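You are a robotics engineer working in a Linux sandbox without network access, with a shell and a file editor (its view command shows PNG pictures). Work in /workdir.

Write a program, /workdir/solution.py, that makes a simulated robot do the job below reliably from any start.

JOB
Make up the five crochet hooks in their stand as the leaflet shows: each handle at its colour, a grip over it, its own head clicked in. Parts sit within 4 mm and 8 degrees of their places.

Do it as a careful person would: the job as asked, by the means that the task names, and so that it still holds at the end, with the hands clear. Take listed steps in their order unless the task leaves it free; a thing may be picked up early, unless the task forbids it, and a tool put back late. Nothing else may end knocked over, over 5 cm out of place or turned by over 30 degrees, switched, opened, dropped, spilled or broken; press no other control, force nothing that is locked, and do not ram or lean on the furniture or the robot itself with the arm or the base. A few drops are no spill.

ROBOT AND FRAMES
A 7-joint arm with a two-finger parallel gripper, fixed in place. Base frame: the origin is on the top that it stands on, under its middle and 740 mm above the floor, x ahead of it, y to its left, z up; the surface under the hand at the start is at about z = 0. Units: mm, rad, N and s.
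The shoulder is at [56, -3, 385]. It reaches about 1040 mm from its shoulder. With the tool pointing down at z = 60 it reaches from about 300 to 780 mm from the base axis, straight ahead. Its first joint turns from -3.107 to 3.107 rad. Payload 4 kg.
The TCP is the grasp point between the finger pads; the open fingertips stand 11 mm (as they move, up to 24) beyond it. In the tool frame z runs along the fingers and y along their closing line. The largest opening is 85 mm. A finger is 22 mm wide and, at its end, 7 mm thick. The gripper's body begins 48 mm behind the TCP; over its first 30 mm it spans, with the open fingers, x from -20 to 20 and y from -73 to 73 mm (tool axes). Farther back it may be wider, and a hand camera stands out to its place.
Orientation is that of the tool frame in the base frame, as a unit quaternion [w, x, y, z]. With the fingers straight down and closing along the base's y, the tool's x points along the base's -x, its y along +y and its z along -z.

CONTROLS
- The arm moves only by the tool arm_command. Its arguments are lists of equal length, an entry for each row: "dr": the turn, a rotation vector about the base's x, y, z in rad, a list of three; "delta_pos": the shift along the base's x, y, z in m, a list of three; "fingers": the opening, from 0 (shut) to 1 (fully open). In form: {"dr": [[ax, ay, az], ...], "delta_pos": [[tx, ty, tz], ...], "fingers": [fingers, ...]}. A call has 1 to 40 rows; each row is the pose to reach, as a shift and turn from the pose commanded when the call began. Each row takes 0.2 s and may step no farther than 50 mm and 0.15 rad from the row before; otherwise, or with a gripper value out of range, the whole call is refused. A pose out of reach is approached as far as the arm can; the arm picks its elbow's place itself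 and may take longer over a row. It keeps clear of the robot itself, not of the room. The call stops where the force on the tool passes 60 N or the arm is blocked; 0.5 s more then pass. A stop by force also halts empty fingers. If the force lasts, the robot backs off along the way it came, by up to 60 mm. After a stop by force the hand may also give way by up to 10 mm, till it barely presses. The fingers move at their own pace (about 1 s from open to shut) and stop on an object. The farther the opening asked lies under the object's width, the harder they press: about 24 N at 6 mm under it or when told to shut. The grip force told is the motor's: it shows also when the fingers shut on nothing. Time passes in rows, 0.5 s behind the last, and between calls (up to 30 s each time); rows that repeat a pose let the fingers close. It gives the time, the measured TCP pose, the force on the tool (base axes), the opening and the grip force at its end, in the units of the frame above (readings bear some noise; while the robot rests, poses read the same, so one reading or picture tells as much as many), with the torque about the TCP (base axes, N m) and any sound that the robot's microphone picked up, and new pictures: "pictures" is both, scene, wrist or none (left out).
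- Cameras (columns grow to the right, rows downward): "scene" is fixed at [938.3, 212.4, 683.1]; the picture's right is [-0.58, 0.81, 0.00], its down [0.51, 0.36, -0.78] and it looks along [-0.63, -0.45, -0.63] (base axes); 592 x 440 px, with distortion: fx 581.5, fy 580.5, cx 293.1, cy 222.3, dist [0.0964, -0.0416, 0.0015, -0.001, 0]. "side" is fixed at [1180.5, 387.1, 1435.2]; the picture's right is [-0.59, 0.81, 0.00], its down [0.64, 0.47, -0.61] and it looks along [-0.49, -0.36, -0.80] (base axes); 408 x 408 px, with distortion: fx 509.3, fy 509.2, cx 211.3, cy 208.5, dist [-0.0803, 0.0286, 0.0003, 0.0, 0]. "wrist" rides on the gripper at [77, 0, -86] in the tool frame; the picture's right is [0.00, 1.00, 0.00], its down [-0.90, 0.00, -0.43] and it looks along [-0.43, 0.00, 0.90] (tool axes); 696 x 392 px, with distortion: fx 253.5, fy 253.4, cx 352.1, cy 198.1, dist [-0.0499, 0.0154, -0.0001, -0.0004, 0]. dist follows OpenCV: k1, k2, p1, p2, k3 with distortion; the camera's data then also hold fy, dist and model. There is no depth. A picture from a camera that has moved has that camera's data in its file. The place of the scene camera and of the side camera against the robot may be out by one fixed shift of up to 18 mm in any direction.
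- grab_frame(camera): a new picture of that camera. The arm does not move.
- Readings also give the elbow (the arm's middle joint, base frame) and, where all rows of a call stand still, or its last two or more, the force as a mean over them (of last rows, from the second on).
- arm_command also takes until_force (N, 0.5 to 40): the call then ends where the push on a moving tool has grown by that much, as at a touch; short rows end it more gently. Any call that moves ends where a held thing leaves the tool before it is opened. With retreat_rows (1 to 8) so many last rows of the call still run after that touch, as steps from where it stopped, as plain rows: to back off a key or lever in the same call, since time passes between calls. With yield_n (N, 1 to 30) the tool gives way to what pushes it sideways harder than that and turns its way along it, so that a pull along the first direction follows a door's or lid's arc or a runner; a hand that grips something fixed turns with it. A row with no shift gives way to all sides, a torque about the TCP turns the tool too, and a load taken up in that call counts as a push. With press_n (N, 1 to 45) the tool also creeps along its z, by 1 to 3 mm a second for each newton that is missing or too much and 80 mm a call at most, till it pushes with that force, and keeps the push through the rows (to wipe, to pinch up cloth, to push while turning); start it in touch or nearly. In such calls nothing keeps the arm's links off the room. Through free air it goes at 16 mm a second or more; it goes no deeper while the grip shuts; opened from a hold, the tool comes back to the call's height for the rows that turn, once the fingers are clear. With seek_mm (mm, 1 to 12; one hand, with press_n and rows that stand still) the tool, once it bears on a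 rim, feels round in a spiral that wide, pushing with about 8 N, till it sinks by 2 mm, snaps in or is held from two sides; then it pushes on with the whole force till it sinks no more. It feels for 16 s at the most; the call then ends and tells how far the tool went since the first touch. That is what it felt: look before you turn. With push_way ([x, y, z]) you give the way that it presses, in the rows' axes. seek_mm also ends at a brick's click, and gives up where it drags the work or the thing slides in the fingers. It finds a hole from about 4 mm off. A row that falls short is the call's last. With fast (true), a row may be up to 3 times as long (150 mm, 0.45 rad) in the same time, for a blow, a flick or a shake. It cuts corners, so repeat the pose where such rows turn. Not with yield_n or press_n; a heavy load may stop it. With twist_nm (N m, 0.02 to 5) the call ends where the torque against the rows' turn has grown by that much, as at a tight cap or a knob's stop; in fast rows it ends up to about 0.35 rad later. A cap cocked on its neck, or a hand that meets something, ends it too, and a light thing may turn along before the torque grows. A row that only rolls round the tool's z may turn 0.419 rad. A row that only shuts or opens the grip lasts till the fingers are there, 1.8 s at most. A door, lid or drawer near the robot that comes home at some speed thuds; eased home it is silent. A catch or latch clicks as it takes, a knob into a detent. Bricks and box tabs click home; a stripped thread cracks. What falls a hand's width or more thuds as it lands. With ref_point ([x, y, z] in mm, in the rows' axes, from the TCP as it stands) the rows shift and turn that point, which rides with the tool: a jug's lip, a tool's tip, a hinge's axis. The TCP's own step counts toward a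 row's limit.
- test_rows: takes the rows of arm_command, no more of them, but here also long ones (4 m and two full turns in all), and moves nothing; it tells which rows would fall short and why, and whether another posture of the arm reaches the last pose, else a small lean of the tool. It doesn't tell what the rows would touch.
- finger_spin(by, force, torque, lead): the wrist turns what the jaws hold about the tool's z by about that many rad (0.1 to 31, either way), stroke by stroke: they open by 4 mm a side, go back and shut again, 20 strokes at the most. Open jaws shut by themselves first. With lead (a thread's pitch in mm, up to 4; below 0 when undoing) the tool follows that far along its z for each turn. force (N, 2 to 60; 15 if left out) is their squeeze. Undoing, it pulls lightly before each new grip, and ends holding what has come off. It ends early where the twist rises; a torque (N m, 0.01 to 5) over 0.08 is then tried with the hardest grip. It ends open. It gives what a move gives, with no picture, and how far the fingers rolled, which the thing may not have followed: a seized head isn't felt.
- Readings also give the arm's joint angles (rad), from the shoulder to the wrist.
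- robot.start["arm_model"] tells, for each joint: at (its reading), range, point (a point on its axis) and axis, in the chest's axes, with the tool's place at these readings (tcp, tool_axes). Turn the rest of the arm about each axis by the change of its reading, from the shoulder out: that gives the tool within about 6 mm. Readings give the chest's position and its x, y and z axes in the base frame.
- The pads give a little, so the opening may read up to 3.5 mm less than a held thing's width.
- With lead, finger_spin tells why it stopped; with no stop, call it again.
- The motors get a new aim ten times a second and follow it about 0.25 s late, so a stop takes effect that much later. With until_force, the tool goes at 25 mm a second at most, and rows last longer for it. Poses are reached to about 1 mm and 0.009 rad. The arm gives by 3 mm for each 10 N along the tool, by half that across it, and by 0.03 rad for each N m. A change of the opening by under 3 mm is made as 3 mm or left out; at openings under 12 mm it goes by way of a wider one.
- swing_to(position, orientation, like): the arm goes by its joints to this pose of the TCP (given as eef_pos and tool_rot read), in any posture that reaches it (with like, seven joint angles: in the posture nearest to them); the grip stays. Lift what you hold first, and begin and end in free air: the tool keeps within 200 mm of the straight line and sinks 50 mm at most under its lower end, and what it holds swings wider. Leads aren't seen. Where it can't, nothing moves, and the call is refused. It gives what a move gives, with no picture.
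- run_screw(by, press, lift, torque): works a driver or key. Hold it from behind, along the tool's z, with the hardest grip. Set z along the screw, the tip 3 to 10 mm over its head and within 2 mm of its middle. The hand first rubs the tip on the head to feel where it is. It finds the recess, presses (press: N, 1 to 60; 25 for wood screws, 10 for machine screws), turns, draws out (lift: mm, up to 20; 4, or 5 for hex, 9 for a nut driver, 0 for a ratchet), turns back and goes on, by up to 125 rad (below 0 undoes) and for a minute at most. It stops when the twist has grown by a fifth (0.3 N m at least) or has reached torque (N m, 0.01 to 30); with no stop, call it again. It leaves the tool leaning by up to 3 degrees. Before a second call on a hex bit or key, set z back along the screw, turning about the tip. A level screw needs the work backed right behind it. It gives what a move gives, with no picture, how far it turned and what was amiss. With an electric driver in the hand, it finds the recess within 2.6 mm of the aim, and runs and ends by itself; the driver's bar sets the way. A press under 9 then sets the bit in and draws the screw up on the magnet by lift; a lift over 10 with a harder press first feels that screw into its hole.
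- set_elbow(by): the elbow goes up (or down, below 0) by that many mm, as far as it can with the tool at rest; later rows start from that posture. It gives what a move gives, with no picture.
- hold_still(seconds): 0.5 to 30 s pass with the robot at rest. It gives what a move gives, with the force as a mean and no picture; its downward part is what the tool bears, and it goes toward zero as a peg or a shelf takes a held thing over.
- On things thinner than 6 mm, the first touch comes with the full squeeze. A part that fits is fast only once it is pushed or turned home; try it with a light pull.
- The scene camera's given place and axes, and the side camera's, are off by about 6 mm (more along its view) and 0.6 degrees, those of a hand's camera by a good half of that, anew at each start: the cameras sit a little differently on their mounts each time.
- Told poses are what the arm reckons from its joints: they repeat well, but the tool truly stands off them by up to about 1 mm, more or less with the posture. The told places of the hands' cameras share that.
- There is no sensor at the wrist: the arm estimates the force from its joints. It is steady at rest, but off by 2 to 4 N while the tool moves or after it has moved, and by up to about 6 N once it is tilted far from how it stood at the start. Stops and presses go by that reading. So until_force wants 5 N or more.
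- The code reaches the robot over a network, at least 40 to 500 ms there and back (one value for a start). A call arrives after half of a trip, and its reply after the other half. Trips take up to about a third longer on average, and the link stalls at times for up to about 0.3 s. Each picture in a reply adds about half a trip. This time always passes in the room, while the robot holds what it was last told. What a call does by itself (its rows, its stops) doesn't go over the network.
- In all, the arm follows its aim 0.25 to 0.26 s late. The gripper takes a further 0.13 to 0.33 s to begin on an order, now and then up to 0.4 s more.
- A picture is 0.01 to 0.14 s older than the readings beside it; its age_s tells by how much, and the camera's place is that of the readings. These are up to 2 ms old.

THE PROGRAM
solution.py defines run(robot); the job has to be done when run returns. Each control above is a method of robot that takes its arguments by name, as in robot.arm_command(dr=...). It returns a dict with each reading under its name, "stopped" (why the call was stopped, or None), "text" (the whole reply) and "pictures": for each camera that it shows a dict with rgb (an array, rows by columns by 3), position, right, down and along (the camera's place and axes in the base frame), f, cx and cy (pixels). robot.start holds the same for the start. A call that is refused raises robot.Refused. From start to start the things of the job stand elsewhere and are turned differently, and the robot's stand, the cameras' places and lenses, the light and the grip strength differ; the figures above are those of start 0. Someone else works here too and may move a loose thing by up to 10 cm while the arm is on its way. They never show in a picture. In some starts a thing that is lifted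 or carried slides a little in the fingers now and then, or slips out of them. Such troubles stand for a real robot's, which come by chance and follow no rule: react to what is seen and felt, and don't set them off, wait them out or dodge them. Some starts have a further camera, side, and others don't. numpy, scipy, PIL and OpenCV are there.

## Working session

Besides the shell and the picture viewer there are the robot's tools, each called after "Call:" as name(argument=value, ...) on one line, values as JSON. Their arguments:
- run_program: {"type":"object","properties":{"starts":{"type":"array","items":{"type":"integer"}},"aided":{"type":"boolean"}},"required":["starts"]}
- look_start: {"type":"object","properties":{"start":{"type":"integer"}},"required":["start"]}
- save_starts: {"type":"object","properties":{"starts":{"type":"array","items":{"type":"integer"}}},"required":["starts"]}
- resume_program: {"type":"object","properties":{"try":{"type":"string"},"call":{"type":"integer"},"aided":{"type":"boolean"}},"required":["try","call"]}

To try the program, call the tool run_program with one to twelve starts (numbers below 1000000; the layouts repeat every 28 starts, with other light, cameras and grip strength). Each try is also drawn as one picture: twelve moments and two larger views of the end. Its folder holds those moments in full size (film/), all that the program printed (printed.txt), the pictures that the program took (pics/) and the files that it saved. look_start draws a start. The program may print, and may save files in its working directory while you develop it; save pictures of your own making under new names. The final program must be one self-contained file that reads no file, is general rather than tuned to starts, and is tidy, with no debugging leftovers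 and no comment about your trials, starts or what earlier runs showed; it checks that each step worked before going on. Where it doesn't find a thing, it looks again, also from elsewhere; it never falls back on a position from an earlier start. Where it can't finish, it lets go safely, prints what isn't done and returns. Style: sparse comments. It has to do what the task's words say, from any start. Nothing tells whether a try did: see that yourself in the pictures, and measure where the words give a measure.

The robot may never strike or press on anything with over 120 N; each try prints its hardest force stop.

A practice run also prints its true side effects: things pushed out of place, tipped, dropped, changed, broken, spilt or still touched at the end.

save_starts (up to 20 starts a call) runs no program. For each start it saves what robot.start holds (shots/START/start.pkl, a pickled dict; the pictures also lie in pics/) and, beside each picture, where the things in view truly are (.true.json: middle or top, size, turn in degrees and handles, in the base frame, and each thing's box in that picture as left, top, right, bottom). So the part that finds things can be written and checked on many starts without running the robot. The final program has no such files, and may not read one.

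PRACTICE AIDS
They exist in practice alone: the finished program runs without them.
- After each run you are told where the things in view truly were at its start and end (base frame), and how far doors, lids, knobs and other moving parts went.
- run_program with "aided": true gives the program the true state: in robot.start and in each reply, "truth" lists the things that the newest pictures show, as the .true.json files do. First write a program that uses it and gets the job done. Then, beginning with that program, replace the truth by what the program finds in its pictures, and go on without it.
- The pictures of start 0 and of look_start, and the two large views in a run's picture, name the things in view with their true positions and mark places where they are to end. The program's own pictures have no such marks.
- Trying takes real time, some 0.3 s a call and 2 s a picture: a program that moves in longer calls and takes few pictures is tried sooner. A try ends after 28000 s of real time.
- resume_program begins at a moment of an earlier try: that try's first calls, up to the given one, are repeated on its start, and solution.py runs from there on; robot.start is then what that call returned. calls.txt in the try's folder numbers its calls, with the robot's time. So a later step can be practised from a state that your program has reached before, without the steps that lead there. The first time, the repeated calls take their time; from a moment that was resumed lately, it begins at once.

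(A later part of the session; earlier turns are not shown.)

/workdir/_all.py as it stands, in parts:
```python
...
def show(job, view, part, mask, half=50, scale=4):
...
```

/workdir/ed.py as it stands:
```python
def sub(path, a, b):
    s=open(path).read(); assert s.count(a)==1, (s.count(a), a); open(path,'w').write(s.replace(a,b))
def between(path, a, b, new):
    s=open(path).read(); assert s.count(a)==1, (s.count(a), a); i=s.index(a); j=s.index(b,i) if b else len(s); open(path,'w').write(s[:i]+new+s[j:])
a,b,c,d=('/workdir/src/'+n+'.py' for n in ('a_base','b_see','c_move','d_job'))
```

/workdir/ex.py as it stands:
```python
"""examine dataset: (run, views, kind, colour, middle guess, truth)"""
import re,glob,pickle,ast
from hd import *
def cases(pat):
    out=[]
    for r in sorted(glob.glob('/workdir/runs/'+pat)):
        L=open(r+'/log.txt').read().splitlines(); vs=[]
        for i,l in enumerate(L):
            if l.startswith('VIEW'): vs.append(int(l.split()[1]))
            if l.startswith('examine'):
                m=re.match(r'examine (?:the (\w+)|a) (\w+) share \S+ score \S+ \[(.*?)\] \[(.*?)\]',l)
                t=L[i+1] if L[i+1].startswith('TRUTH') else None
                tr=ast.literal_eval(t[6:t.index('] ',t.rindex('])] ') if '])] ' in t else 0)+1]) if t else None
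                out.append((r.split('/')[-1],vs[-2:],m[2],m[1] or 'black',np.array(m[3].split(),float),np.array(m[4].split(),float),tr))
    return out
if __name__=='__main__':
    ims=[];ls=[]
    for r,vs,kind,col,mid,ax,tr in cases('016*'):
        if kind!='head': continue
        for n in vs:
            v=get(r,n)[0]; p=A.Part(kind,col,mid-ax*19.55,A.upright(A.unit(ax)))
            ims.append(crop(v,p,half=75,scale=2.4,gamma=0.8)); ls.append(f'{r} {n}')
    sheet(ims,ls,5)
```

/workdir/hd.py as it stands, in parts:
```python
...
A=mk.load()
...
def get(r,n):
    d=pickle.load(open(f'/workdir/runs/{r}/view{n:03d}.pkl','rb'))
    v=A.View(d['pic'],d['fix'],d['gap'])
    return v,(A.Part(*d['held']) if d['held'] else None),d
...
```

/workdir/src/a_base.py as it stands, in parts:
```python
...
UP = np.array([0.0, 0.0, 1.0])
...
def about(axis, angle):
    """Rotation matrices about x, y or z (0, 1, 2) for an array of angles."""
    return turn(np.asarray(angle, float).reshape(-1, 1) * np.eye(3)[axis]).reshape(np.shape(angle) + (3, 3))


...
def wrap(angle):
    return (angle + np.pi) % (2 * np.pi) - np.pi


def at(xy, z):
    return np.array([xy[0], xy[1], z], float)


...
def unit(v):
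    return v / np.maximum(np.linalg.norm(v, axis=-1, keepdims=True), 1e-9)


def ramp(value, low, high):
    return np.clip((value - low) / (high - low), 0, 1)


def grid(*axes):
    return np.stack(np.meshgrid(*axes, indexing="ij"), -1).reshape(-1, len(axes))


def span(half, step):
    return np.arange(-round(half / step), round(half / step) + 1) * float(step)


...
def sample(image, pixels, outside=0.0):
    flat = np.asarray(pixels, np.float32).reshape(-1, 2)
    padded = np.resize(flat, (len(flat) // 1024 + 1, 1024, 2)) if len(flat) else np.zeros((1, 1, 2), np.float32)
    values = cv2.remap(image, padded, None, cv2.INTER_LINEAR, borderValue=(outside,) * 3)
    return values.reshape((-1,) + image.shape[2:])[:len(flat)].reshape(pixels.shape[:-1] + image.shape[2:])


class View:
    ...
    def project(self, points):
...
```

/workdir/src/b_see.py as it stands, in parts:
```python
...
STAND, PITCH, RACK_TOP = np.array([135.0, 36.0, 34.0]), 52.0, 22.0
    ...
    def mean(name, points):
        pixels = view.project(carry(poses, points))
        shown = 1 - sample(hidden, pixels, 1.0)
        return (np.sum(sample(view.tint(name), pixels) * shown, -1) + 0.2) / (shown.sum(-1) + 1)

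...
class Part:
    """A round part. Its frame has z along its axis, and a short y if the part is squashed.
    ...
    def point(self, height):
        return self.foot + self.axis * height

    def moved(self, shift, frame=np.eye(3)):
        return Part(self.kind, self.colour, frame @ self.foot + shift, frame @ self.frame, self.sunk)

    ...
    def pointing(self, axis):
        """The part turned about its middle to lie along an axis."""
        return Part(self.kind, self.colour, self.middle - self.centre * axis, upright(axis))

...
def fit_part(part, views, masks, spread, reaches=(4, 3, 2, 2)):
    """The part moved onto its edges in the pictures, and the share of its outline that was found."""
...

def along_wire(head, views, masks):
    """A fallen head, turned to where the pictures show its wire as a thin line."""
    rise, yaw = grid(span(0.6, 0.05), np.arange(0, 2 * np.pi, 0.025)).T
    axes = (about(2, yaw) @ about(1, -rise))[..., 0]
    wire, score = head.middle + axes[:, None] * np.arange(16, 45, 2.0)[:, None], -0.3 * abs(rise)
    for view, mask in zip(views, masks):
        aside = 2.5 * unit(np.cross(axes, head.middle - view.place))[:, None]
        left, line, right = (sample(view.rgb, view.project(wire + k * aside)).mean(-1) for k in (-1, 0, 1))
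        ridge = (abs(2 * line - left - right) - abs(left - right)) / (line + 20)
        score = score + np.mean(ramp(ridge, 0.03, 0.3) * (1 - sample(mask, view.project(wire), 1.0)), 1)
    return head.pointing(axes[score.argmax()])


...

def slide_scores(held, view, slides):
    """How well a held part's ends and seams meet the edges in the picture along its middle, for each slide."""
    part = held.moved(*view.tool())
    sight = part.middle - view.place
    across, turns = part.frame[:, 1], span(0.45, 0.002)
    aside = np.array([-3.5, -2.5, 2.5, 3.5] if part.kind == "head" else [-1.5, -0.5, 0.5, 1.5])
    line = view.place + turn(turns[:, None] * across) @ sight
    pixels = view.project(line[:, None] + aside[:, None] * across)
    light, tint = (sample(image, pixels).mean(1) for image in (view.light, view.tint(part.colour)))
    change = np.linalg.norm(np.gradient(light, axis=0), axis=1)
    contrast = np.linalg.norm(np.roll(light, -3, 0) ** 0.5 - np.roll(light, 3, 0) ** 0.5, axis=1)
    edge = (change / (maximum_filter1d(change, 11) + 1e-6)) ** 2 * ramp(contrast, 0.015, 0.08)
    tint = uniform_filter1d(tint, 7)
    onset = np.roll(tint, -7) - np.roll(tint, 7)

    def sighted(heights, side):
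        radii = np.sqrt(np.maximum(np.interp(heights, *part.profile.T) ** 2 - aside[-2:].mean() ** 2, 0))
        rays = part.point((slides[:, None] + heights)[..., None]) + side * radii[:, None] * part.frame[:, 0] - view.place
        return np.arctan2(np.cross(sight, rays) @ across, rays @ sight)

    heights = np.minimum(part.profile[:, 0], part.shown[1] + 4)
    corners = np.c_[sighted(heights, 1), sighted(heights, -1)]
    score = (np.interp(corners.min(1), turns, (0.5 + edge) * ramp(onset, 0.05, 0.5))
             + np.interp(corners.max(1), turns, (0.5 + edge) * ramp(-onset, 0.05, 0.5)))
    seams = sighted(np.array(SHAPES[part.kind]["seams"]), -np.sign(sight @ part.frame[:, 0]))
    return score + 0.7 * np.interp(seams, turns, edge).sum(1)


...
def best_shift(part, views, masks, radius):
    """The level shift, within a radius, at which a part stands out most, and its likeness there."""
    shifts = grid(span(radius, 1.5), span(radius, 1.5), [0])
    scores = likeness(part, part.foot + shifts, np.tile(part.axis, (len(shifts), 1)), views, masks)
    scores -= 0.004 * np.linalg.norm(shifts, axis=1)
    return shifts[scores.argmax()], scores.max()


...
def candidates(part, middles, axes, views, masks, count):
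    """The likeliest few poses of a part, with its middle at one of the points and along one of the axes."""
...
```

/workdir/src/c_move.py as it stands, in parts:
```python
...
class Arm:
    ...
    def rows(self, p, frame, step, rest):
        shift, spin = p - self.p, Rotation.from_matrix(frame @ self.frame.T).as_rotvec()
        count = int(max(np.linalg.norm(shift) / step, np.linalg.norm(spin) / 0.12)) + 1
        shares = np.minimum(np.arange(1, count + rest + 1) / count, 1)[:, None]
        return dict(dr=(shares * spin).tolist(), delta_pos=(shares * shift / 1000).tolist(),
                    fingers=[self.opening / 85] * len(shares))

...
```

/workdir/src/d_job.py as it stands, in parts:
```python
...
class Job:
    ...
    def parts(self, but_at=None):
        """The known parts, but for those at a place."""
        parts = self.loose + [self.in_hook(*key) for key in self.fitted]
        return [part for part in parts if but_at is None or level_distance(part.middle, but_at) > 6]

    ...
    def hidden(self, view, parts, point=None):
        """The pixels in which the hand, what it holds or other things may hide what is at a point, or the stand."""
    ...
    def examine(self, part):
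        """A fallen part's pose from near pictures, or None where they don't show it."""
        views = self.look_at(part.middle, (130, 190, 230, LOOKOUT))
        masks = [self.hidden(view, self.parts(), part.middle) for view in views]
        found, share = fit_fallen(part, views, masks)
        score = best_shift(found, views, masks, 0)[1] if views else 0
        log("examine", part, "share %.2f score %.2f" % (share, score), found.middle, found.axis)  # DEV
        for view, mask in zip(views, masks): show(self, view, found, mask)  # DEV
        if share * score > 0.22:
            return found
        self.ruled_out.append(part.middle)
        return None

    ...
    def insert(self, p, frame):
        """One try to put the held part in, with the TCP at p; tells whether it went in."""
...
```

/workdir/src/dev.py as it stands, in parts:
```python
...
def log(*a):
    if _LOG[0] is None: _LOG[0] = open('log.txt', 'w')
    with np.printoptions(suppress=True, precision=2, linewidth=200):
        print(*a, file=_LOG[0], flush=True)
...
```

Call:
run_program(starts=[0,4], aided=true)

```text
start 0: the program ran to its end; ended at 1554 s after 637 calls; force stops 0; side effects: none; picture: runs/021_start0/film.png
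truly, at the start (base frame, mm): hook stand middle [387.0, -309.0, 17.0], turned -177.0 degrees; green hook handle middle [531.0, -174.0, 49.0], turned -173.0 degrees; rubber grip middle [699.0, -252.0, 20.0], turned -168.0 degrees; red hook handle middle [432.0, -186.0, 49.0], turned -173.0 degrees; rubber grip middle [566.0, -269.0, 20.0], turned 18.0 degrees; blue hook handle middle [630.0, -163.0, 49.0], turned -173.0 degrees; rubber grip middle [185.0, -332.0, 20.0], turned 68.0 degrees; purple hook handle middle [481.0, -180.0, 49.0], turned -173.0 degrees; rubber grip middle [133.0, -269.0, 20.0], turned 156.0 degrees; yellow hook handle middle [581.0, -169.0, 49.0], turned -173.0 degrees; rubber grip middle [155.0, -375.0, 20.0], turned 159.0 degrees; green hook head middle [201.0, -131.0, 44.0], turned 162.0 degrees; red hook head middle [344.0, -177.0, 44.0], turned 162.0 degrees; blue hook head middle [153.0, -116.0, 44.0], turned 162.0 degrees; purple hook head middle [296.0, -162.0, 44.0], turned 162.0 degrees; yellow hook head middle [249.0, -146.0, 44.0], turned 162.0 degrees
truly, at the end (base frame, mm): hook stand middle [387.0, -309.0, 17.0], turned -177.0 degrees; green hook handle middle [491.0, -304.0, 55.0], turned -143.0 degrees; rubber grip middle [439.0, -305.0, 78.0], turned -160.0 degrees; red hook handle middle [439.0, -306.0, 55.0], turned -174.0 degrees; rubber grip middle [491.0, -304.0, 78.0], turned -147.0 degrees; blue hook handle middle [388.0, -309.0, 55.0], turned -180.0 degrees; rubber grip middle [336.0, -311.0, 78.0], turned 66.0 degrees; purple hook handle middle [336.0, -311.0, 55.0], turned -166.0 degrees; rubber grip middle [388.0, -310.0, 78.0], turned -146.0 degrees; yellow hook handle middle [284.0, -314.0, 55.0],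 turned 149.0 degrees; rubber grip middle [284.0, -314.0, 78.0], turned -161.0 degrees; green hook head middle [491.0, -303.0, 120.0], turned 169.0 degrees; red hook head middle [439.0, -306.0, 120.0], turned 155.0 degrees; blue hook head middle [414.0, -295.0, 42.0], turned 10.0 degrees; purple hook head middle [335.0, -311.0, 120.0], turned 165.0 degrees; yellow hook head middle [284.0, -314.0, 120.0], turned 162.0 degrees

start 4: the program ran to its end; ended at 2158 s after 765 calls; force stops 0; side effects: none; picture: runs/021_start4/film.png
truly, at the start (base frame, mm): hook stand middle [337.0, -353.0, 17.0], turned 165.0 degrees; green hook handle middle [487.0, -194.0, 49.0], turned 179.0 degrees; rubber grip middle [559.0, -373.0, 20.0], turned 66.0 degrees; red hook handle middle [387.0, -192.0, 49.0], turned 179.0 degrees; rubber grip middle [530.0, -297.0, 20.0], turned -96.0 degrees; blue hook handle middle [587.0, -196.0, 49.0], turned 179.0 degrees; rubber grip middle [140.0, -382.0, 20.0], turned 78.0 degrees; purple hook handle middle [437.0, -193.0, 49.0], turned 179.0 degrees; rubber grip middle [89.0, -416.0, 20.0], turned -27.0 degrees; yellow hook handle middle [537.0, -195.0, 49.0], turned 179.0 degrees; rubber grip middle [82.0, -286.0, 20.0], turned 149.0 degrees; green hook head middle [147.0, -216.0, 44.0], turned -172.0 degrees; red hook head middle [295.0, -194.0, 44.0], turned -172.0 degrees; blue hook head middle [97.0, -223.0, 44.0], turned -172.0 degrees; purple hook head middle [246.0, -201.0, 44.0], turned -172.0 degrees; yellow hook head middle [196.0, -209.0, 44.0], turned -172.0 degrees
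truly, at the end (base frame, mm): hook stand middle [338.0, -353.0, 17.0], turned 165.0 degrees; green hook handle middle [438.0, -378.0, 55.0], turned 179.0 degrees; rubber grip middle [387.0, -365.0, 78.0], turned 73.0 degrees; red hook handle middle [387.0, -365.0, 55.0], turned -161.0 degrees; rubber grip middle [438.0, -378.0, 78.0], turned -69.0 degrees; blue hook handle middle [337.0, -352.0, 55.0], turned -148.0 degrees; rubber grip middle [236.0, -327.0, 78.0], turned 94.0 degrees; purple hook handle middle [287.0, -339.0, 55.0], turned 172.0 degrees; rubber grip middle [338.0, -352.0, 78.0], turned -70.0 degrees; yellow hook handle middle [237.0, -327.0, 55.0], turned 155.0 degrees; rubber grip middle [287.0, -339.0, 78.0], turned 17.0 degrees; green hook head middle [438.0, -378.0, 120.0], turned 175.0 degrees; red hook head middle [387.0, -365.0, 120.0], turned 179.0 degrees; blue hook head middle [337.0, -352.0, 120.0], turned -149.0 degrees; purple hook head middle [287.0, -339.0, 120.0], turned 173.0 degrees; yellow hook head middle [237.0, -327.0, 120.0], turned -75.0 degrees
```

```bash
cd /workdir; cat > dl.sh <<'E'
#!/bin/bash
# compact drop log
for r in "$@"; do echo == $r; grep -E '^(DROP|TROUBLE|examine|GIVEUP|MISS|GRASP|ROLL|ASIDE|DONE|refused|look_from|stand again|missing \[\()' /workdir/runs/$r/log.txt | sed -E 's/np.float64//g; s/array//g; s/([0-9]{2})\.[0-9]+/\1/g; s/ +/ /g; s/the //g; s/opening/o/; s/share //; s/score //; s/\[ /[/g; s/ \]/]/g' | awk '/^DROP|^TROUBLE/{on=1} on{print} /^DONE/{on=0}' | grep -v "is not in hand" | uniq -c | sed -E 's/^ +1 //' | cut -c1-110 | sed -E 's/^DROP/\nDROP/' | tr '\n' ';' | sed 's/;;/\n/g'; echo; done
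E
./dl.sh 021_start0 021_start4 | cut -c1-700
```

```text
== 021_start0
;DROP green handle f 0.38 [509 -257 208];examine green handle 0.92 0.78 [570 -209 22] [0.01 0.95 0.3];GRASP green handle [570 -209 22] cost 8.71 tilt -6 o 33;DONE handle
DROP a grip f 0.97 [494 -302 187];examine a grip 0.99 0.87 [647 -279 10] [0.98 0.19 -0.];GRASP a grip [647 -279 10] cost 4.15 tilt -18 o 38;DONE grip
DROP a grip f 0.64 [515 -316 184];GRASP a grip [154 -374 19] cost 0.62 tilt -6 o 38;DONE grip
DROP a grip f 0.82 [336 -317 186];examine a grip 0.94 0.88 [316 -319 53] [0. 0. 1.];GRASP a grip [316 -319 53] cost 3.54 tilt -18 o 38;DONE grip
DROP purple head f -0.07 [300 -165 162];GRASP yellow head [248 -146 29] cost 1.93 tilt -18 o 32;DONE head
DROP green head f -0.05 [205 -136 109];GRASP purple head [295 -161 29] cost 3.15 tilt -18 o 32;DONE head
DROP blue head f 0.24 [232 -162 167];GRASP blue head [231 -153 29] cost 2.31 tilt -18 o 32;TROUBLE hand met something on its way to blue head;GRASP blue head [231 -154 29] cost 4.13 tilt -24 o 32;TROUBLE blue head has not clicked in;GRASP blue head [386 -308 112] cost 0.13 tilt -0 o 32;TROUBLE blue head has not clicked in;examine blue head 0.70 0.97 [416 -309 43] [-0.19 0.9 -0.39];ROLL blue head [416 -309 43] None 0 [];TROUBLE blue head can't be got at;examine blue head 0.68 0.97 [416 -309 43] [-0.19 0.92 -0.34];GIVEUP head 2 [('blue head', [417, -309, 43], [-0.19, 0.92, -0.34])];GRASP green head [200 -130 29] cost 4.19 tilt -36 o 32;DONE head;
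== 021_start4
;DROP blue handle f 0.13 [542 -239 209];examine a grip 0.56 0.50 [530 -296 18] [-0. -0. 1.];      6 missing [('handle', 'blue', 1)];examine blue handle 0.70 0.85 [540 -272 19] [-0.21 -0.73 0.65];ROLL blue handle [540 -272 19] None 0 [];TROUBLE blue handle can't be got at;examine yellow handle 0.89 0.97 [536 -194 54] [0. 0. 1.];examine a grip 0.58 0.51 [530 -296 18] [0. -0. 1.];      2 missing [('handle', 'blue', 1)];examine blue handle 0.56 0.87 [539 -274 17] [-0.26 -0.89 0.37];GRASP yellow handle [536 -194 54] cost 0.38 tilt -6 o 27;DONE handle;TROUBLE blue handle can't be got at;      8 missing [('handle', 'blue', 1)];GRASP green handle [486 -192 58] cost 0.11 tilt -0 o 27;DONE handle
DROP red handle f 0.86 [395 -348 208];examine red handle 0.81 0.68 [392 -348 85] [0. -0. 1.];      8 missing [('handle', 'blue', 1)];GRASP red handle [392 -348 85] cost 4.15 tilt 42 o 27;DONE handle;TROUBLE a handle is nowhere to be seen;      4 missing [('handle', 'blue', 1)];examine blue handle 0.85 0.75 [538 -279 32] [-0.22 -0.74 0.63];GRASP blue handle [538 -279 32] cost 7.54 tilt 24 o 27;DONE handle
DROP a grip f 0.09 [515 -312 166.];GRASP a grip [516 -310 19] cost 0.07 tilt -0 o 38;DONE grip
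DROP a grip f 0.62 [199 -362 180];GRASP a grip [139 -381 19] cost 0.52 tilt -6 o 38;DONE grip
DROP a grip f 0.93 [277. -342 184];examine a grip 0.79 0.67 [232 -351 43] [0.93 0.36 -0.];GRASP a grip [232 -351 43] cost 7.29 tilt -48 o 44;DONE grip
DROP a grip f 0.91 [324 -362 183];examine a grip 0.84 0.85 [295 -367 52] [0. 0. 1.];GRASP a grip [295 -367 52] cost 1.73 tilt -18 o 38;DONE grip
DROP red head f -0.02 [298 -196 113];GRASP purple head [245 -201 29] cost 1.89 tilt -18 o 32;DONE head
DROP yellow head f 0.60 [230 -289 190];examine yellow head 0.77 0.98 [123 -313 7.01] [-0.42 -0.91 -0.];GRASP yellow head [123 -313 7.01] cost 3.97 tilt -42 o 32;DONE head
DROP green head f -0.15 [148 -222 123];GRASP blue head [97 -222 29] cost 1.99 tilt -24 o 32;DONE head;
```

```bash
cd /workdir && grep -h -E '^search (head|handle) [a-z]+ \[(10|6)\]' runs/0{15,18,19,20,21}_*/log.txt | sed -E 's/.*search (head|handle) ([a-z]+).*True \[\(([0-9.]+),.*/\1 \3/' | grep -v search | sort | awk '{a[$1]=a[$1]" "$2} END{for(k in a) print k, substr(a[k],1,260)}'; n=$(grep -n '^DROP the blue head' runs/021_start0/log.txt | cut -d: -f1); sed -n "$n,\$p" runs/021_start0/log.txt | grep -E '^(search head blue|close_in|GRASP|VIEW|closed|slide|ENTER|HOME|TROUBLE|check the blue head|top share|TRUTH)' | grep -v '\[\]$' | sed -E 's/ +/ /g' | cut -c1-130 | awk '/^VIEW/{v=$2; next} {print v, $0}' | head -42
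```

```text
head  0.22 0.25 0.26 0.28 0.28 0.31 0.33 0.38 0.39 0.42 0.43 0.43 0.44 0.5 0.76 0.76 0.76 0.77 0.77 0.77 0.77 0.77 0.77 0.77 0.77 0.78 0.78 0.78 0.78 0.78 0.79 0.79 0.79 0.79 0.79 0.79 0.79 0.8 0.8 0.8 0.8 0.8 0.8 0.8 0.8 0.8 0.8 0.8 0.8 0.8 0.8 0.8 0.81 0.81 0.81 
handle  0.41 0.58 0.58 0.62 0.62 0.63 0.65 0.66 0.7 0.7 0.71 0.71 0.72 0.72 0.72 0.72 0.72 0.73 0.73 0.73 0.74 0.74 0.74 0.75 0.76 0.78 0.78 0.79 0.79 0.79 0.8 0.8 0.8 0.8 0.8 0.8 0.8 0.8 0.81 0.82 0.82 0.82 0.82 0.82 0.82 0.83 0.83 0.84 0.84 0.85 0.85 0.85 0.85 0.86
 TROUBLE the blue head is not in the hand
141 search head blue [10] True [(0.43, [231.0, -154.0, 30.0])]
141 GRASP the blue head [ 231.31 -153.91 29.55] cost 2.31 tilt -18 opening 32
142 close_in the blue head score 0.95 share 0.54 [ 1.21 -0.44 -0. ] [ 0.08 -0.1 ]
143 close_in the blue head score 0.95 share 0.37 [1.29 0.79 0. ] [ 0.08 -0.1 ]
143 TROUBLE the hand met something on its way to the blue head
149 search head blue [10] True [(0.43, [231.0, -154.0, 30.0])]
149 GRASP the blue head [ 231.4 -154.28 29.55] cost 4.13 tilt -24 opening 32
150 close_in the blue head score 0.83 share 0.41 [-0.01 -1.85 0. ] [ 0.03 -0.11]
151 close_in the blue head score 0.86 share 0.32 [ 0.53 -0.09 0.01] [ 0.03 -0.11]
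151 closed 21.6 23.8
153 slide 0.5 1.95 against 1.95
153 close_in a grip score 0.80 share 0.46 [ 0.2 -1.07 0. ] [0. 0.]
153 top share 0.91 [-0.59 1.01 0.7 ]
153 ENTER head lag -0.0
153 HOME head short -0.5 
153 HOME head short -1.1 
153 HOME head short -2.4 
153 HOME head short -9.4 
153 TROUBLE the blue head has not clicked in
159 check the blue head [ 490.67 -303.25 93.3 ] 0.00
159 check the blue head [ 386.82 -308.77 93.3 ] 0.87
159 GRASP the blue head [ 386.82 -308.77 112.85] cost 0.13 tilt -0 opening 32
160 close_in the blue head score 0.92 share 0.71 [-0.94 -1.48 0. ] [-0. 0.01]
161 close_in the blue head score 0.97 share 0.66 [-1.94 0. -0. ] [0. 0.]
161 closed 14.3 23.9
161 HOME head short 7.0 
161 HOME head short 6.6 
161 HOME head short 6.2 
161 HOME head short -1.9 
161 TROUBLE the blue head has not clicked in
167 check the blue head [ 490.75 -303.32 93.3 ] 0.00
167 check the blue head [ 386.89 -308.78 93.3 ] 0.33
167 search head blue (np.float64(34.0),) False [(0.72, [416.0, -309.0, 41.0])]
167 search head blue (0, 22.0, np.float64(34.0)) True [(0.64, [416.0, -309.0, 42.0])]
169 TRUTH [([414.0, -295.0, 42.0], 10.0, 90, [32.0, 52.0])] (array([ 414. , -296.4, 37.9]), array([102., 113.]))
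169 TROUBLE the blue head can't be got at
175 check the blue head [ 490.72 -303.16 93.3 ] 0.00
175 check the blue head [ 386.86 -308.7 93.3 ] 0.40
175 search head blue (np.float64(34.0),) False [(0.64, [416.0, -309.0, 42.0])]
175 search head blue (0, 22.0, np.float64(34.0)) True [(0.57, [416.0, -307.0, 42.0])]
177 TRUTH [([414.0, -295.0, 42.0], 10.0, 90, [32.0, 52.0])] (array([ 414. , -296.1, 38.2]), array([102., 110.]))
```

```bash
cd /workdir && grep -E '^(search handle blue|examine the blue handle|TRUTH.*54[0-9]\.0, -2[67]|TRUTH.*53[0-9]\.0, -2[678]|TROUBLE)' runs/021_start4/log.txt | grep -v '\[\]$' | sed -E 's/np.float64//g; s/array//g; s/ +/ /g' | uniq -c | cut -c1-170 | head -30
```

```text
      1 search handle blue [6] True [(0.71, [587.0, -195.0, 58.0])]
      1 TROUBLE the blue handle is not in the hand
      1 search handle blue (0, 7, 14, 22.0) False [(0.22, [537.0, -286.0, 27.0])]
      1 search handle blue (0, 7, 14, 22.0) False [(0.22, [542.0, -274.0, 11.0])]
      1 search handle blue (0, 7, 14, 22.0) False [(0.23, [541.0, -274.0, 11.0]), (0.21, [541.0, -271.0, 29.0])]
      1 search handle blue (0, 7, 14, 22.0) False [(0.23, [541.0, -274.0, 10.0])]
      2 search handle blue (0, 7, 14, 22.0) False [(0.23, [541.0, -274.0, 9.0]), (0.24, [539.0, -277.0, 30.0])]
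      1 search handle blue (0, 7, 14, 22.0) False [(0.32, [538.0, -272.0, 17.0]), (0.26, [538.0, -282.0, 33.0])]
      1 examine the blue handle share 0.70 score 0.85 [ 540.37 -272.08 19.11] [-0.21 -0.73 0.65]
      1 TRUTH [([539.0, -275.0, 34.0], -178.0, 47, [-3.0, 71.0])] (([ 542.2, -265.5, 13.2]), ([-106., 50.]))
      1 TROUBLE the blue handle can't be got at
      1 search handle blue (0, 7, 14, 22.0) False [(0.23, [541.0, -274.0, 12.0])]
      1 search handle blue (0, 7, 14, 22.0) False [(0.27, [538.0, -273.0, 15.0]), (0.25, [537.0, -284.0, 34.0]), (0.2, [543.0, -260.0, 25.0])]
      1 examine the blue handle share 0.56 score 0.87 [ 539.44 -274.34 17.42] [-0.26 -0.89 0.37]
      1 TRUTH [([539.0, -275.0, 34.0], -178.0, 47, [-3.0, 71.0])] (([ 541.8, -266.3, 14.1]), ([-106., 68.]))
      1 TROUBLE the blue handle can't be got at
      2 search handle blue (0, 7, 14, 22.0) False [(0.2, [539.0, -277.0, 32.0])]
      2 search handle blue (0, 7, 14, 22.0) False [(0.24, [538.0, -272.0, 18.0])]
      1 TROUBLE the red handle is not in the hand
      2 search handle blue (0, 7, 14, 22.0) False [(0.2, [543.0, -274.0, 11.0])]
      1 search handle blue (0, 7, 14, 22.0) False [(0.21, [542.0, -274.0, 11.0])]
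      1 search handle blue (0, 7, 14, 22.0) False [(0.21, [542.0, -273.0, 12.0])]
      2 search handle blue (0, 7, 14, 22.0) False [(0.23, [541.0, -273.0, 12.0])]
      2 search handle blue (0, 7, 14, 22.0) False [(0.21, [540.0, -273.0, 13.0]), (0.23, [539.0, -275.0, 30.0]), (0.24, [543.0, -260.0, 23.0])]
      1 TROUBLE a handle is nowhere to be seen
      1 search handle blue (0, 7, 14, 22.0) False [(0.21, [540.0, -273.0, 11.0])]
      1 search handle blue (0, 7, 14, 22.0) False [(0.23, [541.0, -273.0, 14.0])]
      1 search handle blue (0, 7, 14, 22.0) False [(0.23, [541.0, -273.0, 14.0]), (0.25, [539.0, -276.0, 30.0])]
      1 examine the blue handle share 0.85 score 0.75 [ 538.01 -279.35 32.14] [-0.22 -0.74 0.63]
      1 TRUTH [([539.0, -275.0, 34.0], -178.0, 47, [-3.0, 71.0])] (([ 540. , -272.6, 26.4]), ([-106., 51.]))
```

```bash
cd /workdir && cat t12.py | head -40; cat hd.py | head -30; cat mk.py
```

```text
from gu import *
import time
from ex import cases,get
for r,vs,kind,col,mid,ax,tr in cases('016*'):
    if not tr: continue
    views=[get(r,n)[0] for n in vs]; masks=[v.hand_mask() for v in views]
    t=min(tr,key=lambda t:np.linalg.norm(mid-t[0]))
    if np.linalg.norm(mid-t[0])>20 or (kind=='grip' and np.linalg.norm(mid-t[0])>5): continue
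    p=A.Part(kind,col,(0,0,0)); p=p.moved(mid+(1.5,-1.5,1)-p.middle)
    res=[]
    for ang in ((0.3,2,4) if kind=='head' else (np.arctan2(ax[1],ax[0])+np.pi+0.15,)):
        f,sh=A.fit_fallen(p.pointing(A.about(2,ang)[:,0]),views,masks)
        res.append(((f.point(dict(handle=43,grip=19.5,head=34)[kind])-t[0]).round(1).tolist(),round(float(np.degrees(A.wrap(np.arctan2(f.axis[1],f.axis[0])-np.radians(t[1]-90))))),round(float(np.degrees(np.arccos(f.axis[2])))-t[2]),round(float(sh),2)))
    print(r,vs,kind,col,res)
seen=set()
for f in sorted(glob.glob('/workdir/runs/016*/giveup*.pkl')):
    j=job(f); kind=f.split('_')[-1][:-5]
    for p,k in j.next_parts(kind):
        if str(p)+f[:25] in seen: continue
        seen.add(str(p)+f[:25]); t0=time.time()
        g=j.grasps(p); side=j.way_out(p); st=j.strokes(p,side) if side is not None else []
        print(f[14:],p,'direct',len(j.grasps(p,k)),'any',[(round(w[0],1),w[3]) for w in g[:1]],'side',side,len(st),[(s[2].round(1),np.degrees(np.arcsin(s[1][2,0])).round()) for s in st[:1]],'%.1fs'%(time.time()-t0))
"""held views dataset"""
import pickle,glob,re,numpy as np,cv2,mk
A=mk.load()
def held_views(runs):
    out=[]
    for r in runs:
        for f in sorted(glob.glob(f'/workdir/runs/{r}/view*.pkl')):
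            d=pickle.load(open(f,'rb'))
            if d['held']: out.append((r,int(f[-7:-4]),d['held'][0],d['held'][1],float(np.degrees(np.arctan2(d['held'][3][0,2],-d['held'][3][2,2]))),float(d['pic']['position'][2])))
    return out
def get(r,n):
    d=pickle.load(open(f'/workdir/runs/{r}/view{n:03d}.pkl','rb'))
    v=A.View(d['pic'],d['fix'],d['gap'])
    return v,(A.Part(*d['held']) if d['held'] else None),d
def crop(v,part,half=60,scale=3,dots=None,gamma=0.6):
    cx,cy=np.round(v.project(part.middle)).astype(int); x0,y0=cx-half*2//3,cy-half
    im=cv2.copyMakeBorder(255*(v.rgb/255)**gamma,200,200,200,200,cv2.BORDER_CONSTANT)[y0+200:y0+200+2*half,x0+200:x0+200+half*4//3]
    im=np.clip(cv2.resize(im,None,fx=scale,fy=scale,interpolation=cv2.INTER_CUBIC),0,255).astype(np.uint8)
    for pts,col in dots or []:
        for p in pts:
            q=(p-(x0,y0)+0.5)*scale-0.5
            if abs(q).max()<5000: cv2.circle(im,tuple(np.round(q*16).astype(int).tolist()),12,col,-1,cv2.LINE_AA,4)
    return im
def sheet(ims,labels,cols,out='/workdir/v/m.png'):
    ims=[i.copy() for i in ims]
    for i,l in zip(ims,labels):
        for k,t in enumerate(l.split('\n')): cv2.putText(i,t,(2,12+13*k),0,0.42,(255,0,0),1,cv2.LINE_AA)
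    while len(ims)%cols: ims.append(0*ims[0])
    cv2.imwrite(out,np.vstack([np.hstack(ims[i:i+cols]) for i in range(0,len(ims),cols)])[...,::-1])
if __name__=='__main__':
"""import the concatenated sources as a module"""
import glob,types,sys
def source(dev=True):
    files=sorted(glob.glob('/workdir/src/[a-z]_*.py'))
    parts=[open(f).read() for f in files]
    if dev: parts.insert(1,'\n\n'+open('/workdir/src/dev.py').read())
    s=''.join(parts)
    if not dev: s=''.join(l for l in s.splitlines(True) if not l.rstrip().endswith('# DEV'))
    return s
def load():
    open('/workdir/_all.py','w').write(source())
    import importlib; importlib.invalidate_caches()
    return importlib.import_module('_all')
if __name__=='__main__':
    s=source(dev='final' not in sys.argv)
    for a in sys.argv[1:]:
        if a.endswith('.py'): s+='\n\n'+open(a).read()
    open('/workdir/solution.py','w').write(s)
```

```bash
cd /workdir && cat ex.py | head -30; cat > /tmp/e7.py <<'E'
import sys; sys.path.insert(0,'/workdir')
from ed import *
between(b,'def along_wire(','def slide_scores(','''def directions(rise, yaw):
    return (about(2, yaw) @ about(1, -rise))[..., 0]


def along_wire(head, views, masks):
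    """A fallen head, turned to where the pictures show its wire as a thin line."""
    rise, yaw = grid(np.arange(-12, 32) * 0.05, np.arange(0, 2 * np.pi, 0.025)).T
    axes, score = directions(rise, yaw), -0.3 * np.minimum(abs(rise), 1.9 - rise)
    wire = head.middle + axes[:, None] * np.arange(16, 45, 2.0)[:, None]
    for view, mask in zip(views, masks):
        aside = 2.5 * unit(np.cross(axes, head.middle - view.place))[:, None]
        left, line, right = (sample(view.rgb, view.project(wire + k * aside)).mean(-1) for k in (-1, 0, 1))
        ridge = (abs(2 * line - left - right) - abs(left - right)) / (line + 20)
        score = score + np.mean(ramp(ridge, 0.03, 0.3) * (1 - sample(mask, view.project(wire), 1.0)), 1)
    return head.pointing(axes[score.argmax()])


def fit_fallen(part, views, masks):
    """Like fit_part, for a part that may lie in any way; one that is nearly level or upright is made so."""
    def fit(guess, turning, reaches=(8, 6, 4, 3, 2, 2)):
        return fit_part(guess, views, masks, (3, 3, 3, turning, turning), reaches)

    if part.kind == "head":
        part = fit(along_wire(fit(part, 0.3)[0], views, masks), 0.01)[0]
        part = along_wire(part, views, masks)
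    else:
        axes = directions(*grid(np.arange(0, 1.6, 0.26), np.arange(0, 2 * np.pi, 0.26)).T)
        guesses = [part] + candidates(part, part.middle + grid(*[span(20, 4)] * 3), axes, views, masks, 1)
        fits = [fit(guess.pointing(way * guess.axis), 0.2) for guess in guesses for way in (1, -1)]
        part = max(fits, key=lambda f: f[1] * best_shift(f[0], views, masks, 0)[1])[0]
        part = part.pointing(-part.axis) if part.kind == "grip" and part.axis[2] < 0 else part
    resting = abs(part.middle[2] - part.radius - np.array([0, RACK_TOP, STAND[2]])).min() < 1.8
    flat = abs(part.axis[2]) < ((0.5 if part.kind == "head" else 0.25) if resting else 0.09)
    axis = UP * np.sign(part.axis[2]) if abs(part.axis[2]) > 0.99 else unit(at(part.axis, 0)) if flat else part.axis
    return fit(part.pointing(axis), 0.001, (3, 2, 2))


''')
E
python3 /tmp/e7.py; cat > t14.py <<'E'
"""examine benchmark"""
import sys,time,types,numpy as np,re,glob,pickle
from hd import A,get
A.log=lambda *a:None
seen=set(); rows=[]
for r in sorted(sum((glob.glob('/workdir/runs/'+g) for g in sys.argv[1:]),[])):
    r=r.split('/')[-1]; L=open(f'/workdir/runs/{r}/log.txt').read().split('\n'); vs=[]; S=[]
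    for i,l in enumerate(L):
        if l.startswith('VIEW'): vs.append(int(l.split()[1]))
        if l.startswith('search'):
            w=l.split(); st=' True [' in l
            S+= [(w[1],w[2],st,np.array(eval(m))) for m in re.findall(r'\[[-\d., ]+\](?=\))',l[l.index(' True [' if st else ' False ['):])]; S=S[-60:]
        if l.startswith('examine') and L[i+1].startswith('TRUTH'):
            m=re.match(r'examine (?:the (\w+) (\w+)|a (grip)) share (\S+) score (\S+) \[(.*?)\] \[(.*?)\]',l)
            kind,col=m[2] or 'grip',m[1] or 'black'; mid,ax=(np.array(m[k].split(),float) for k in (6,7))
            tr=eval(re.match(r'TRUTH (\[.*?\)\]|\[\])',L[i+1])[1]); key=(r,kind,col,tuple((mid/6).round()))
            if not tr or key in seen: continue
            seen.add(key); t=min(tr,key=lambda t:np.linalg.norm(mid-t[0]))
            if np.linalg.norm(mid-t[0])>(30 if kind!='grip' else 6): continue
            g=min([s for s in S if s[:2]==(kind,col)],key=lambda s:np.linalg.norm(s[3]-mid))
            p=A.Part(kind,col,(0,0,0)); p=p.moved(g[3]-p.middle)
            if not g[2]: p=p.pointing(A.unit(A.at(ax+1e-3,0)))
            D=[get(r,n) for n in vs[-2:]]; views=[x[0] for x in D]; d=D[0][2]
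            j=A.Job.__new__(A.Job); j.stand,j.leaflet,j.racks,j.fitted,j.loose,j.held=d['stand'],None,{},d['fitted'],[],None
            masks=[j.hidden(v,j.parts(),p.middle) for v in views]
            t0=time.time(); f,sh=A.fit_fallen(p,views,masks); dt=time.time()-t0
            e=f.point(dict(handle=43,grip=19.5,head=34)[kind])-t[0]; tilt=np.degrees(np.arccos(f.axis[2]))
            et=min(abs(tilt-t[2]),abs(180-tilt-t[2]) if kind=='grip' else 999)
            ey=abs(np.degrees(A.wrap((1+(kind=='grip'))*(np.arctan2(f.axis[1],f.axis[0])-np.radians(t[1]-90)))))/(1+(kind=='grip')) if abs(t[2]-90)<3 else 0
            rows.append((np.linalg.norm(e),et,ey,dt))
            if np.linalg.norm(e)>2.2 or et>3 or ey>3: print(r,vs[-2:],kind,col,e.round(1),'tilt %.0f true %d yawerr %.0f share %.2f'%(tilt,t[2],ey,sh),'old',ax)
print(len(rows),np.percentile(rows,[50,90],axis=0).round(2))
E
timeout 560 python3 t14.py '016*' '017*' '021*'
```

```text
"""examine dataset: (run, views, kind, colour, middle guess, truth)"""
import re,glob,pickle,ast
from hd import *
def cases(pat):
    out=[]
    for r in sorted(glob.glob('/workdir/runs/'+pat)):
        L=open(r+'/log.txt').read().splitlines(); vs=[]
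        for i,l in enumerate(L):
            if l.startswith('VIEW'): vs.append(int(l.split()[1]))
            if l.startswith('examine'):
                m=re.match(r'examine (?:the (\w+)|a) (\w+) share \S+ score \S+ \[(.*?)\] \[(.*?)\]',l)
                t=L[i+1] if L[i+1].startswith('TRUTH') else None
                tr=ast.literal_eval(t[6:t.index('] ',t.rindex('])] ') if '])] ' in t else 0)+1]) if t else None
                out.append((r.split('/')[-1],vs[-2:],m[2],m[1] or 'black',np.array(m[3].split(),float),np.array(m[4].split(),float),tr))
    return out
if __name__=='__main__':
    ims=[];ls=[]
    for r,vs,kind,col,mid,ax,tr in cases('016*'):
        if kind!='head': continue
        for n in vs:
            v=get(r,n)[0]; p=A.Part(kind,col,mid-ax*19.55,A.upright(A.unit(ax)))
            ims.append(crop(v,p,half=75,scale=2.4,gamma=0.8)); ls.append(f'{r} {n}')
    sheet(ims,ls,5)Traceback (most recent call last):
  File "/workdir/t14.py", line 12, in <module>
    S+= [(w[1],w[2],st,np.array(eval(m))) for m in re.findall(r'\[[-\d., ]+\](?=\))',l[l.index(' True [' if st else ' False ['):])]; S=S[-60:]
                                                                                       ~~~~~~~^^^^^^^^^^^^^^^^^^^^^^^^^^^^^^^^^
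ValueError: substring not found
```

```bash
cd /workdir && sed -i "s/        if l.startswith('search'):/        if l.startswith('search') and (' True [' in l or ' False [' in l):/" t14.py && sed -i "s/            g=min(\[s for s in S if s\[:2\]==(kind,col)\],/            g=min([s for s in S if s[:2]==(kind,col)] or [(0,0,abs(ax[2])>0.9,mid+2)],/" t14.py && timeout 560 python3 t14.py '016*' '017*' '021*'
```

```text
016_start0 [119, 120] head yellow [0.4 0.5 0.8] tilt 90 true 90 yawerr 180 share 0.57 old [ 0.98 -0.21  0.03]
016_start2 [45, 46] handle red [0.5 0.3 0.4] tilt 90 true 90 yawerr 179 share 0.87 old [ 1.   -0.06 -0.01]
016_start2 [49, 50] handle purple [-0.1 -0.2  0.1] tilt 90 true 90 yawerr 180 share 0.73 old [ 0.99 -0.16 -0.02]
016_start2 [137, 138] head green [0.7 0.  0.4] tilt 90 true 90 yawerr 180 share 0.80 old [-0.57 -0.82 -0.04]
017_start2 [18, 19] handle blue [1.2 0.1 3. ] tilt 90 true 90 yawerr 180 share 0.75 old [ 0.86  0.51 -0.1 ]
017_start2 [66, 67] handle purple [-4.7 -2.1 10.8] tilt 0 true 0 yawerr 0 share 0.34 old [ 0. -0.  1.]
017_start2 [97, 98] handle red [-0.3 -0.4  0.5] tilt 90 true 90 yawerr 179 share 0.96 old [ 0.1 -1.   0. ]
017_start2 [105, 106] handle red [ 0.5 -0.5  0.1] tilt 90 true 90 yawerr 180 share 0.81 old [-0.91  0.41 -0.  ]
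017_start2 [263, 264] head red [ 0.2 -0.8 -0. ] tilt 90 true 90 yawerr 180 share 0.63 old [-0.9   0.43 -0.  ]
017_start2 [265, 266] grip black [1.7 1.3 4. ] tilt 90 true 90 yawerr 0 share 0.65 old [ 0.63 -0.77  0.  ]
017_start2 [285, 286] head red [ 0.6  0.4 -0.5] tilt 90 true 90 yawerr 180 share 0.83 old [-0.82 -0.57 -0.  ]
017_start2 [301, 302] head red [ 0.1 -0.6  0.8] tilt 90 true 90 yawerr 179 share 0.78 old [-0.98 -0.18  0.  ]
017_start2 [307, 308] head red [ 0.3 -0.9  0.2] tilt 90 true 90 yawerr 180 share 0.77 old [-0.99 -0.11 -0.  ]
017_start2 [313, 314] head red [-0.1 -0.1  0.1] tilt 90 true 90 yawerr 179 share 0.85 old [-0.83 -0.55  0.  ]
017_start2 [330, 331] head red [ 0.3 -0.4 -0.6] tilt 90 true 89 yawerr 179 share 0.75 old [-0.82 -0.57 -0.1 ]
017_start2 [339, 340] handle red [17.  10.9 18.6] tilt 45 true 90 yawerr 1 share 0.51 old [-0.84 -0.54 -0.  ]
021_start0 [168, 169] head blue [-0.2 -0.6  0.8] tilt 90 true 90 yawerr 178 share 0.60 old [-0.19  0.9  -0.39]
021_start4 [34, 35] handle yellow [-0.   0.8 -3. ] tilt 0 true 0 yawerr 0 share 0.89 old [0. 0. 1.]
021_start4 [40, 41] handle blue [ 0.  -0.7 -4.3] tilt 54 true 47 yawerr 0 share 0.71 old [-0.26 -0.89  0.37]
021_start4 [196, 197] head yellow [ 0.3  1.  -1. ] tilt 90 true 90 yawerr 180 share 0.77 old [-0.42 -0.91 -0.  ]
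48 [[  0.81   0.     0.26   1.55]
 [  3.17   0.26 179.81   3.01]]
```

```bash
cd /workdir && cat > /tmp/e8.py <<'E'
import sys; sys.path.insert(0,'/workdir')
from ed import *
between(b,'def fit_fallen(','def slide_scores(','''def fit_fallen(part, views, masks):
    """Like fit_part, for a part that may lie in any way. It is taken to rest flat or upright where that fits."""
    def fit(guess, spread):
        found, share = fit_part(guess, views, masks, spread, (8, 6, 4, 3, 2, 2))
        return found, share * max(best_shift(found, views, masks, 0)[1], 0)

    def best(fits):
        return max(fits, key=lambda f: f[1])

    if part.kind == "head":
        for turning in (0.3, 0.01):
            part = along_wire(fit(part, (3, 3, 3, turning, turning))[0], views, masks)
        part, score = fit(part, (3, 3, 3, 0.001, 0.001))
    else:
        axes = directions(*grid(np.arange(0, 1.6, 0.26), np.arange(0, 2 * np.pi, 0.26)).T)
        guesses = [part] + candidates(part, part.middle + grid(*[span(20, 4)] * 3), axes, views, masks, 1)
        part, score = best(fit(guess.pointing(way * guess.axis), (3, 3, 3, 0.2, 0.2)) for guess in guesses for way in (1, -1))
        part = part.pointing(-part.axis) if part.kind == "grip" and part.axis[2] < 0 else part
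    if abs(part.axis[2]) > 0.9:
        rested, rested_score = fit(part.pointing(UP * np.sign(part.axis[2])), (3, 3, 3, 0.001, 0.001))
    else:
        drop = min(np.array([0, RACK_TOP, STAND[2]]) + part.radius - part.middle[2], key=abs)
        flat = part.pointing(unit(at(part.axis, 0))).moved(drop * UP)
        rested, rested_score = fit(flat, (0.05, 3, 3, 0.001 if part.kind == "head" else 0.1, 0.0002))
    log("fallen %.2f rested %.2f" % (score, rested_score), part.middle, part.axis)  # DEV
    return best([(rested, rested_score), (part, 0.85 * score)])


''')
between(d,'        found, share = fit_fallen(part, views, masks)','        self.ruled_out.append','''        found, score = fit_fallen(part, views, masks) if views else (part, 0)
        log("examine", part, "share %.2f score %.2f" % (score, score), found.middle, found.axis)  # DEV
        for view, mask in zip(views, masks): show(self, view, found, mask)  # DEV
        if score > 0.2:
            return found
''')
E
python3 /tmp/e8.py; python3 - <<'E'
s=open('/workdir/t14.py').read()
s=s.replace("A.log=lambda *a:None","LL=[]; A.log=lambda *a:LL.append(a)")
s=s.replace("ey=abs(np.degrees(A.wrap((1+(kind=='grip'))*(np.arctan2(f.axis[1],f.axis[0])-np.radians(t[1]-90)))))/(1+(kind=='grip')) if abs(t[2]-90)<3 else 0","ey=abs(np.degrees(A.wrap(2*(np.arctan2(f.axis[1],f.axis[0])-np.radians(t[1]-90)))))/2+180*(kind!='grip' and f.axis@ax<0) if abs(t[2]-90)<3 else 0")
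s=s.replace("'old',ax)","'old',ax,LL[-1][0])").replace("rows.append((np.linalg.norm(e),et,ey,dt))","rows.append((np.linalg.norm(e),et,ey,dt,-sh))")
open('/workdir/t14.py','w').write(s)
E
timeout 560 python3 t14.py '016*' '017*' '021*'
```

```text
017_start2 [66, 67] handle purple [-1.2  1.3 10.3] tilt 6 true 0 yawerr 0 share 0.35 old [ 0. -0.  1.] fallen 0.41 rested 0.34
017_start2 [265, 266] grip black [1.8 1.4 4.3] tilt 90 true 90 yawerr 0 share 0.40 old [ 0.63 -0.77  0.  ] fallen 0.47 rested 0.38
017_start2 [330, 331] head red [ 0.4 -0.4 -2.2] tilt 90 true 89 yawerr 1 share 0.60 old [-0.82 -0.57 -0.1 ] fallen 0.60 rested 0.60
017_start2 [339, 340] handle red [17.  10.9 18.4] tilt 45 true 90 yawerr 181 share 0.38 old [-0.84 -0.54 -0.  ] fallen 0.45 rested 0.21
021_start0 [23, 24] handle green [-0.5 -2.8  9. ] tilt 90 true 71 yawerr 0 share 0.67 old [0.01 0.95 0.3 ] fallen 0.72 rested 0.67
021_start0 [168, 169] head blue [ 0.  -1.4 -4.2] tilt 113 true 90 yawerr 2 share 0.58 old [-0.19  0.9  -0.39] fallen 0.68 rested 0.58
021_start4 [34, 35] handle yellow [-0.   0.6 -3.6] tilt 0 true 0 yawerr 0 share 0.86 old [0. 0. 1.] fallen 0.88 rested 0.86
021_start4 [40, 41] handle blue [ 0.  -0.7 -4.2] tilt 54 true 47 yawerr 0 share 0.49 old [-0.26 -0.89  0.37] fallen 0.58 rested 0.37
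48 [[ 0.8   0.    0.2   1.81 -0.7 ]
 [ 4.28  2.59  0.73  4.44 -0.49]]
```

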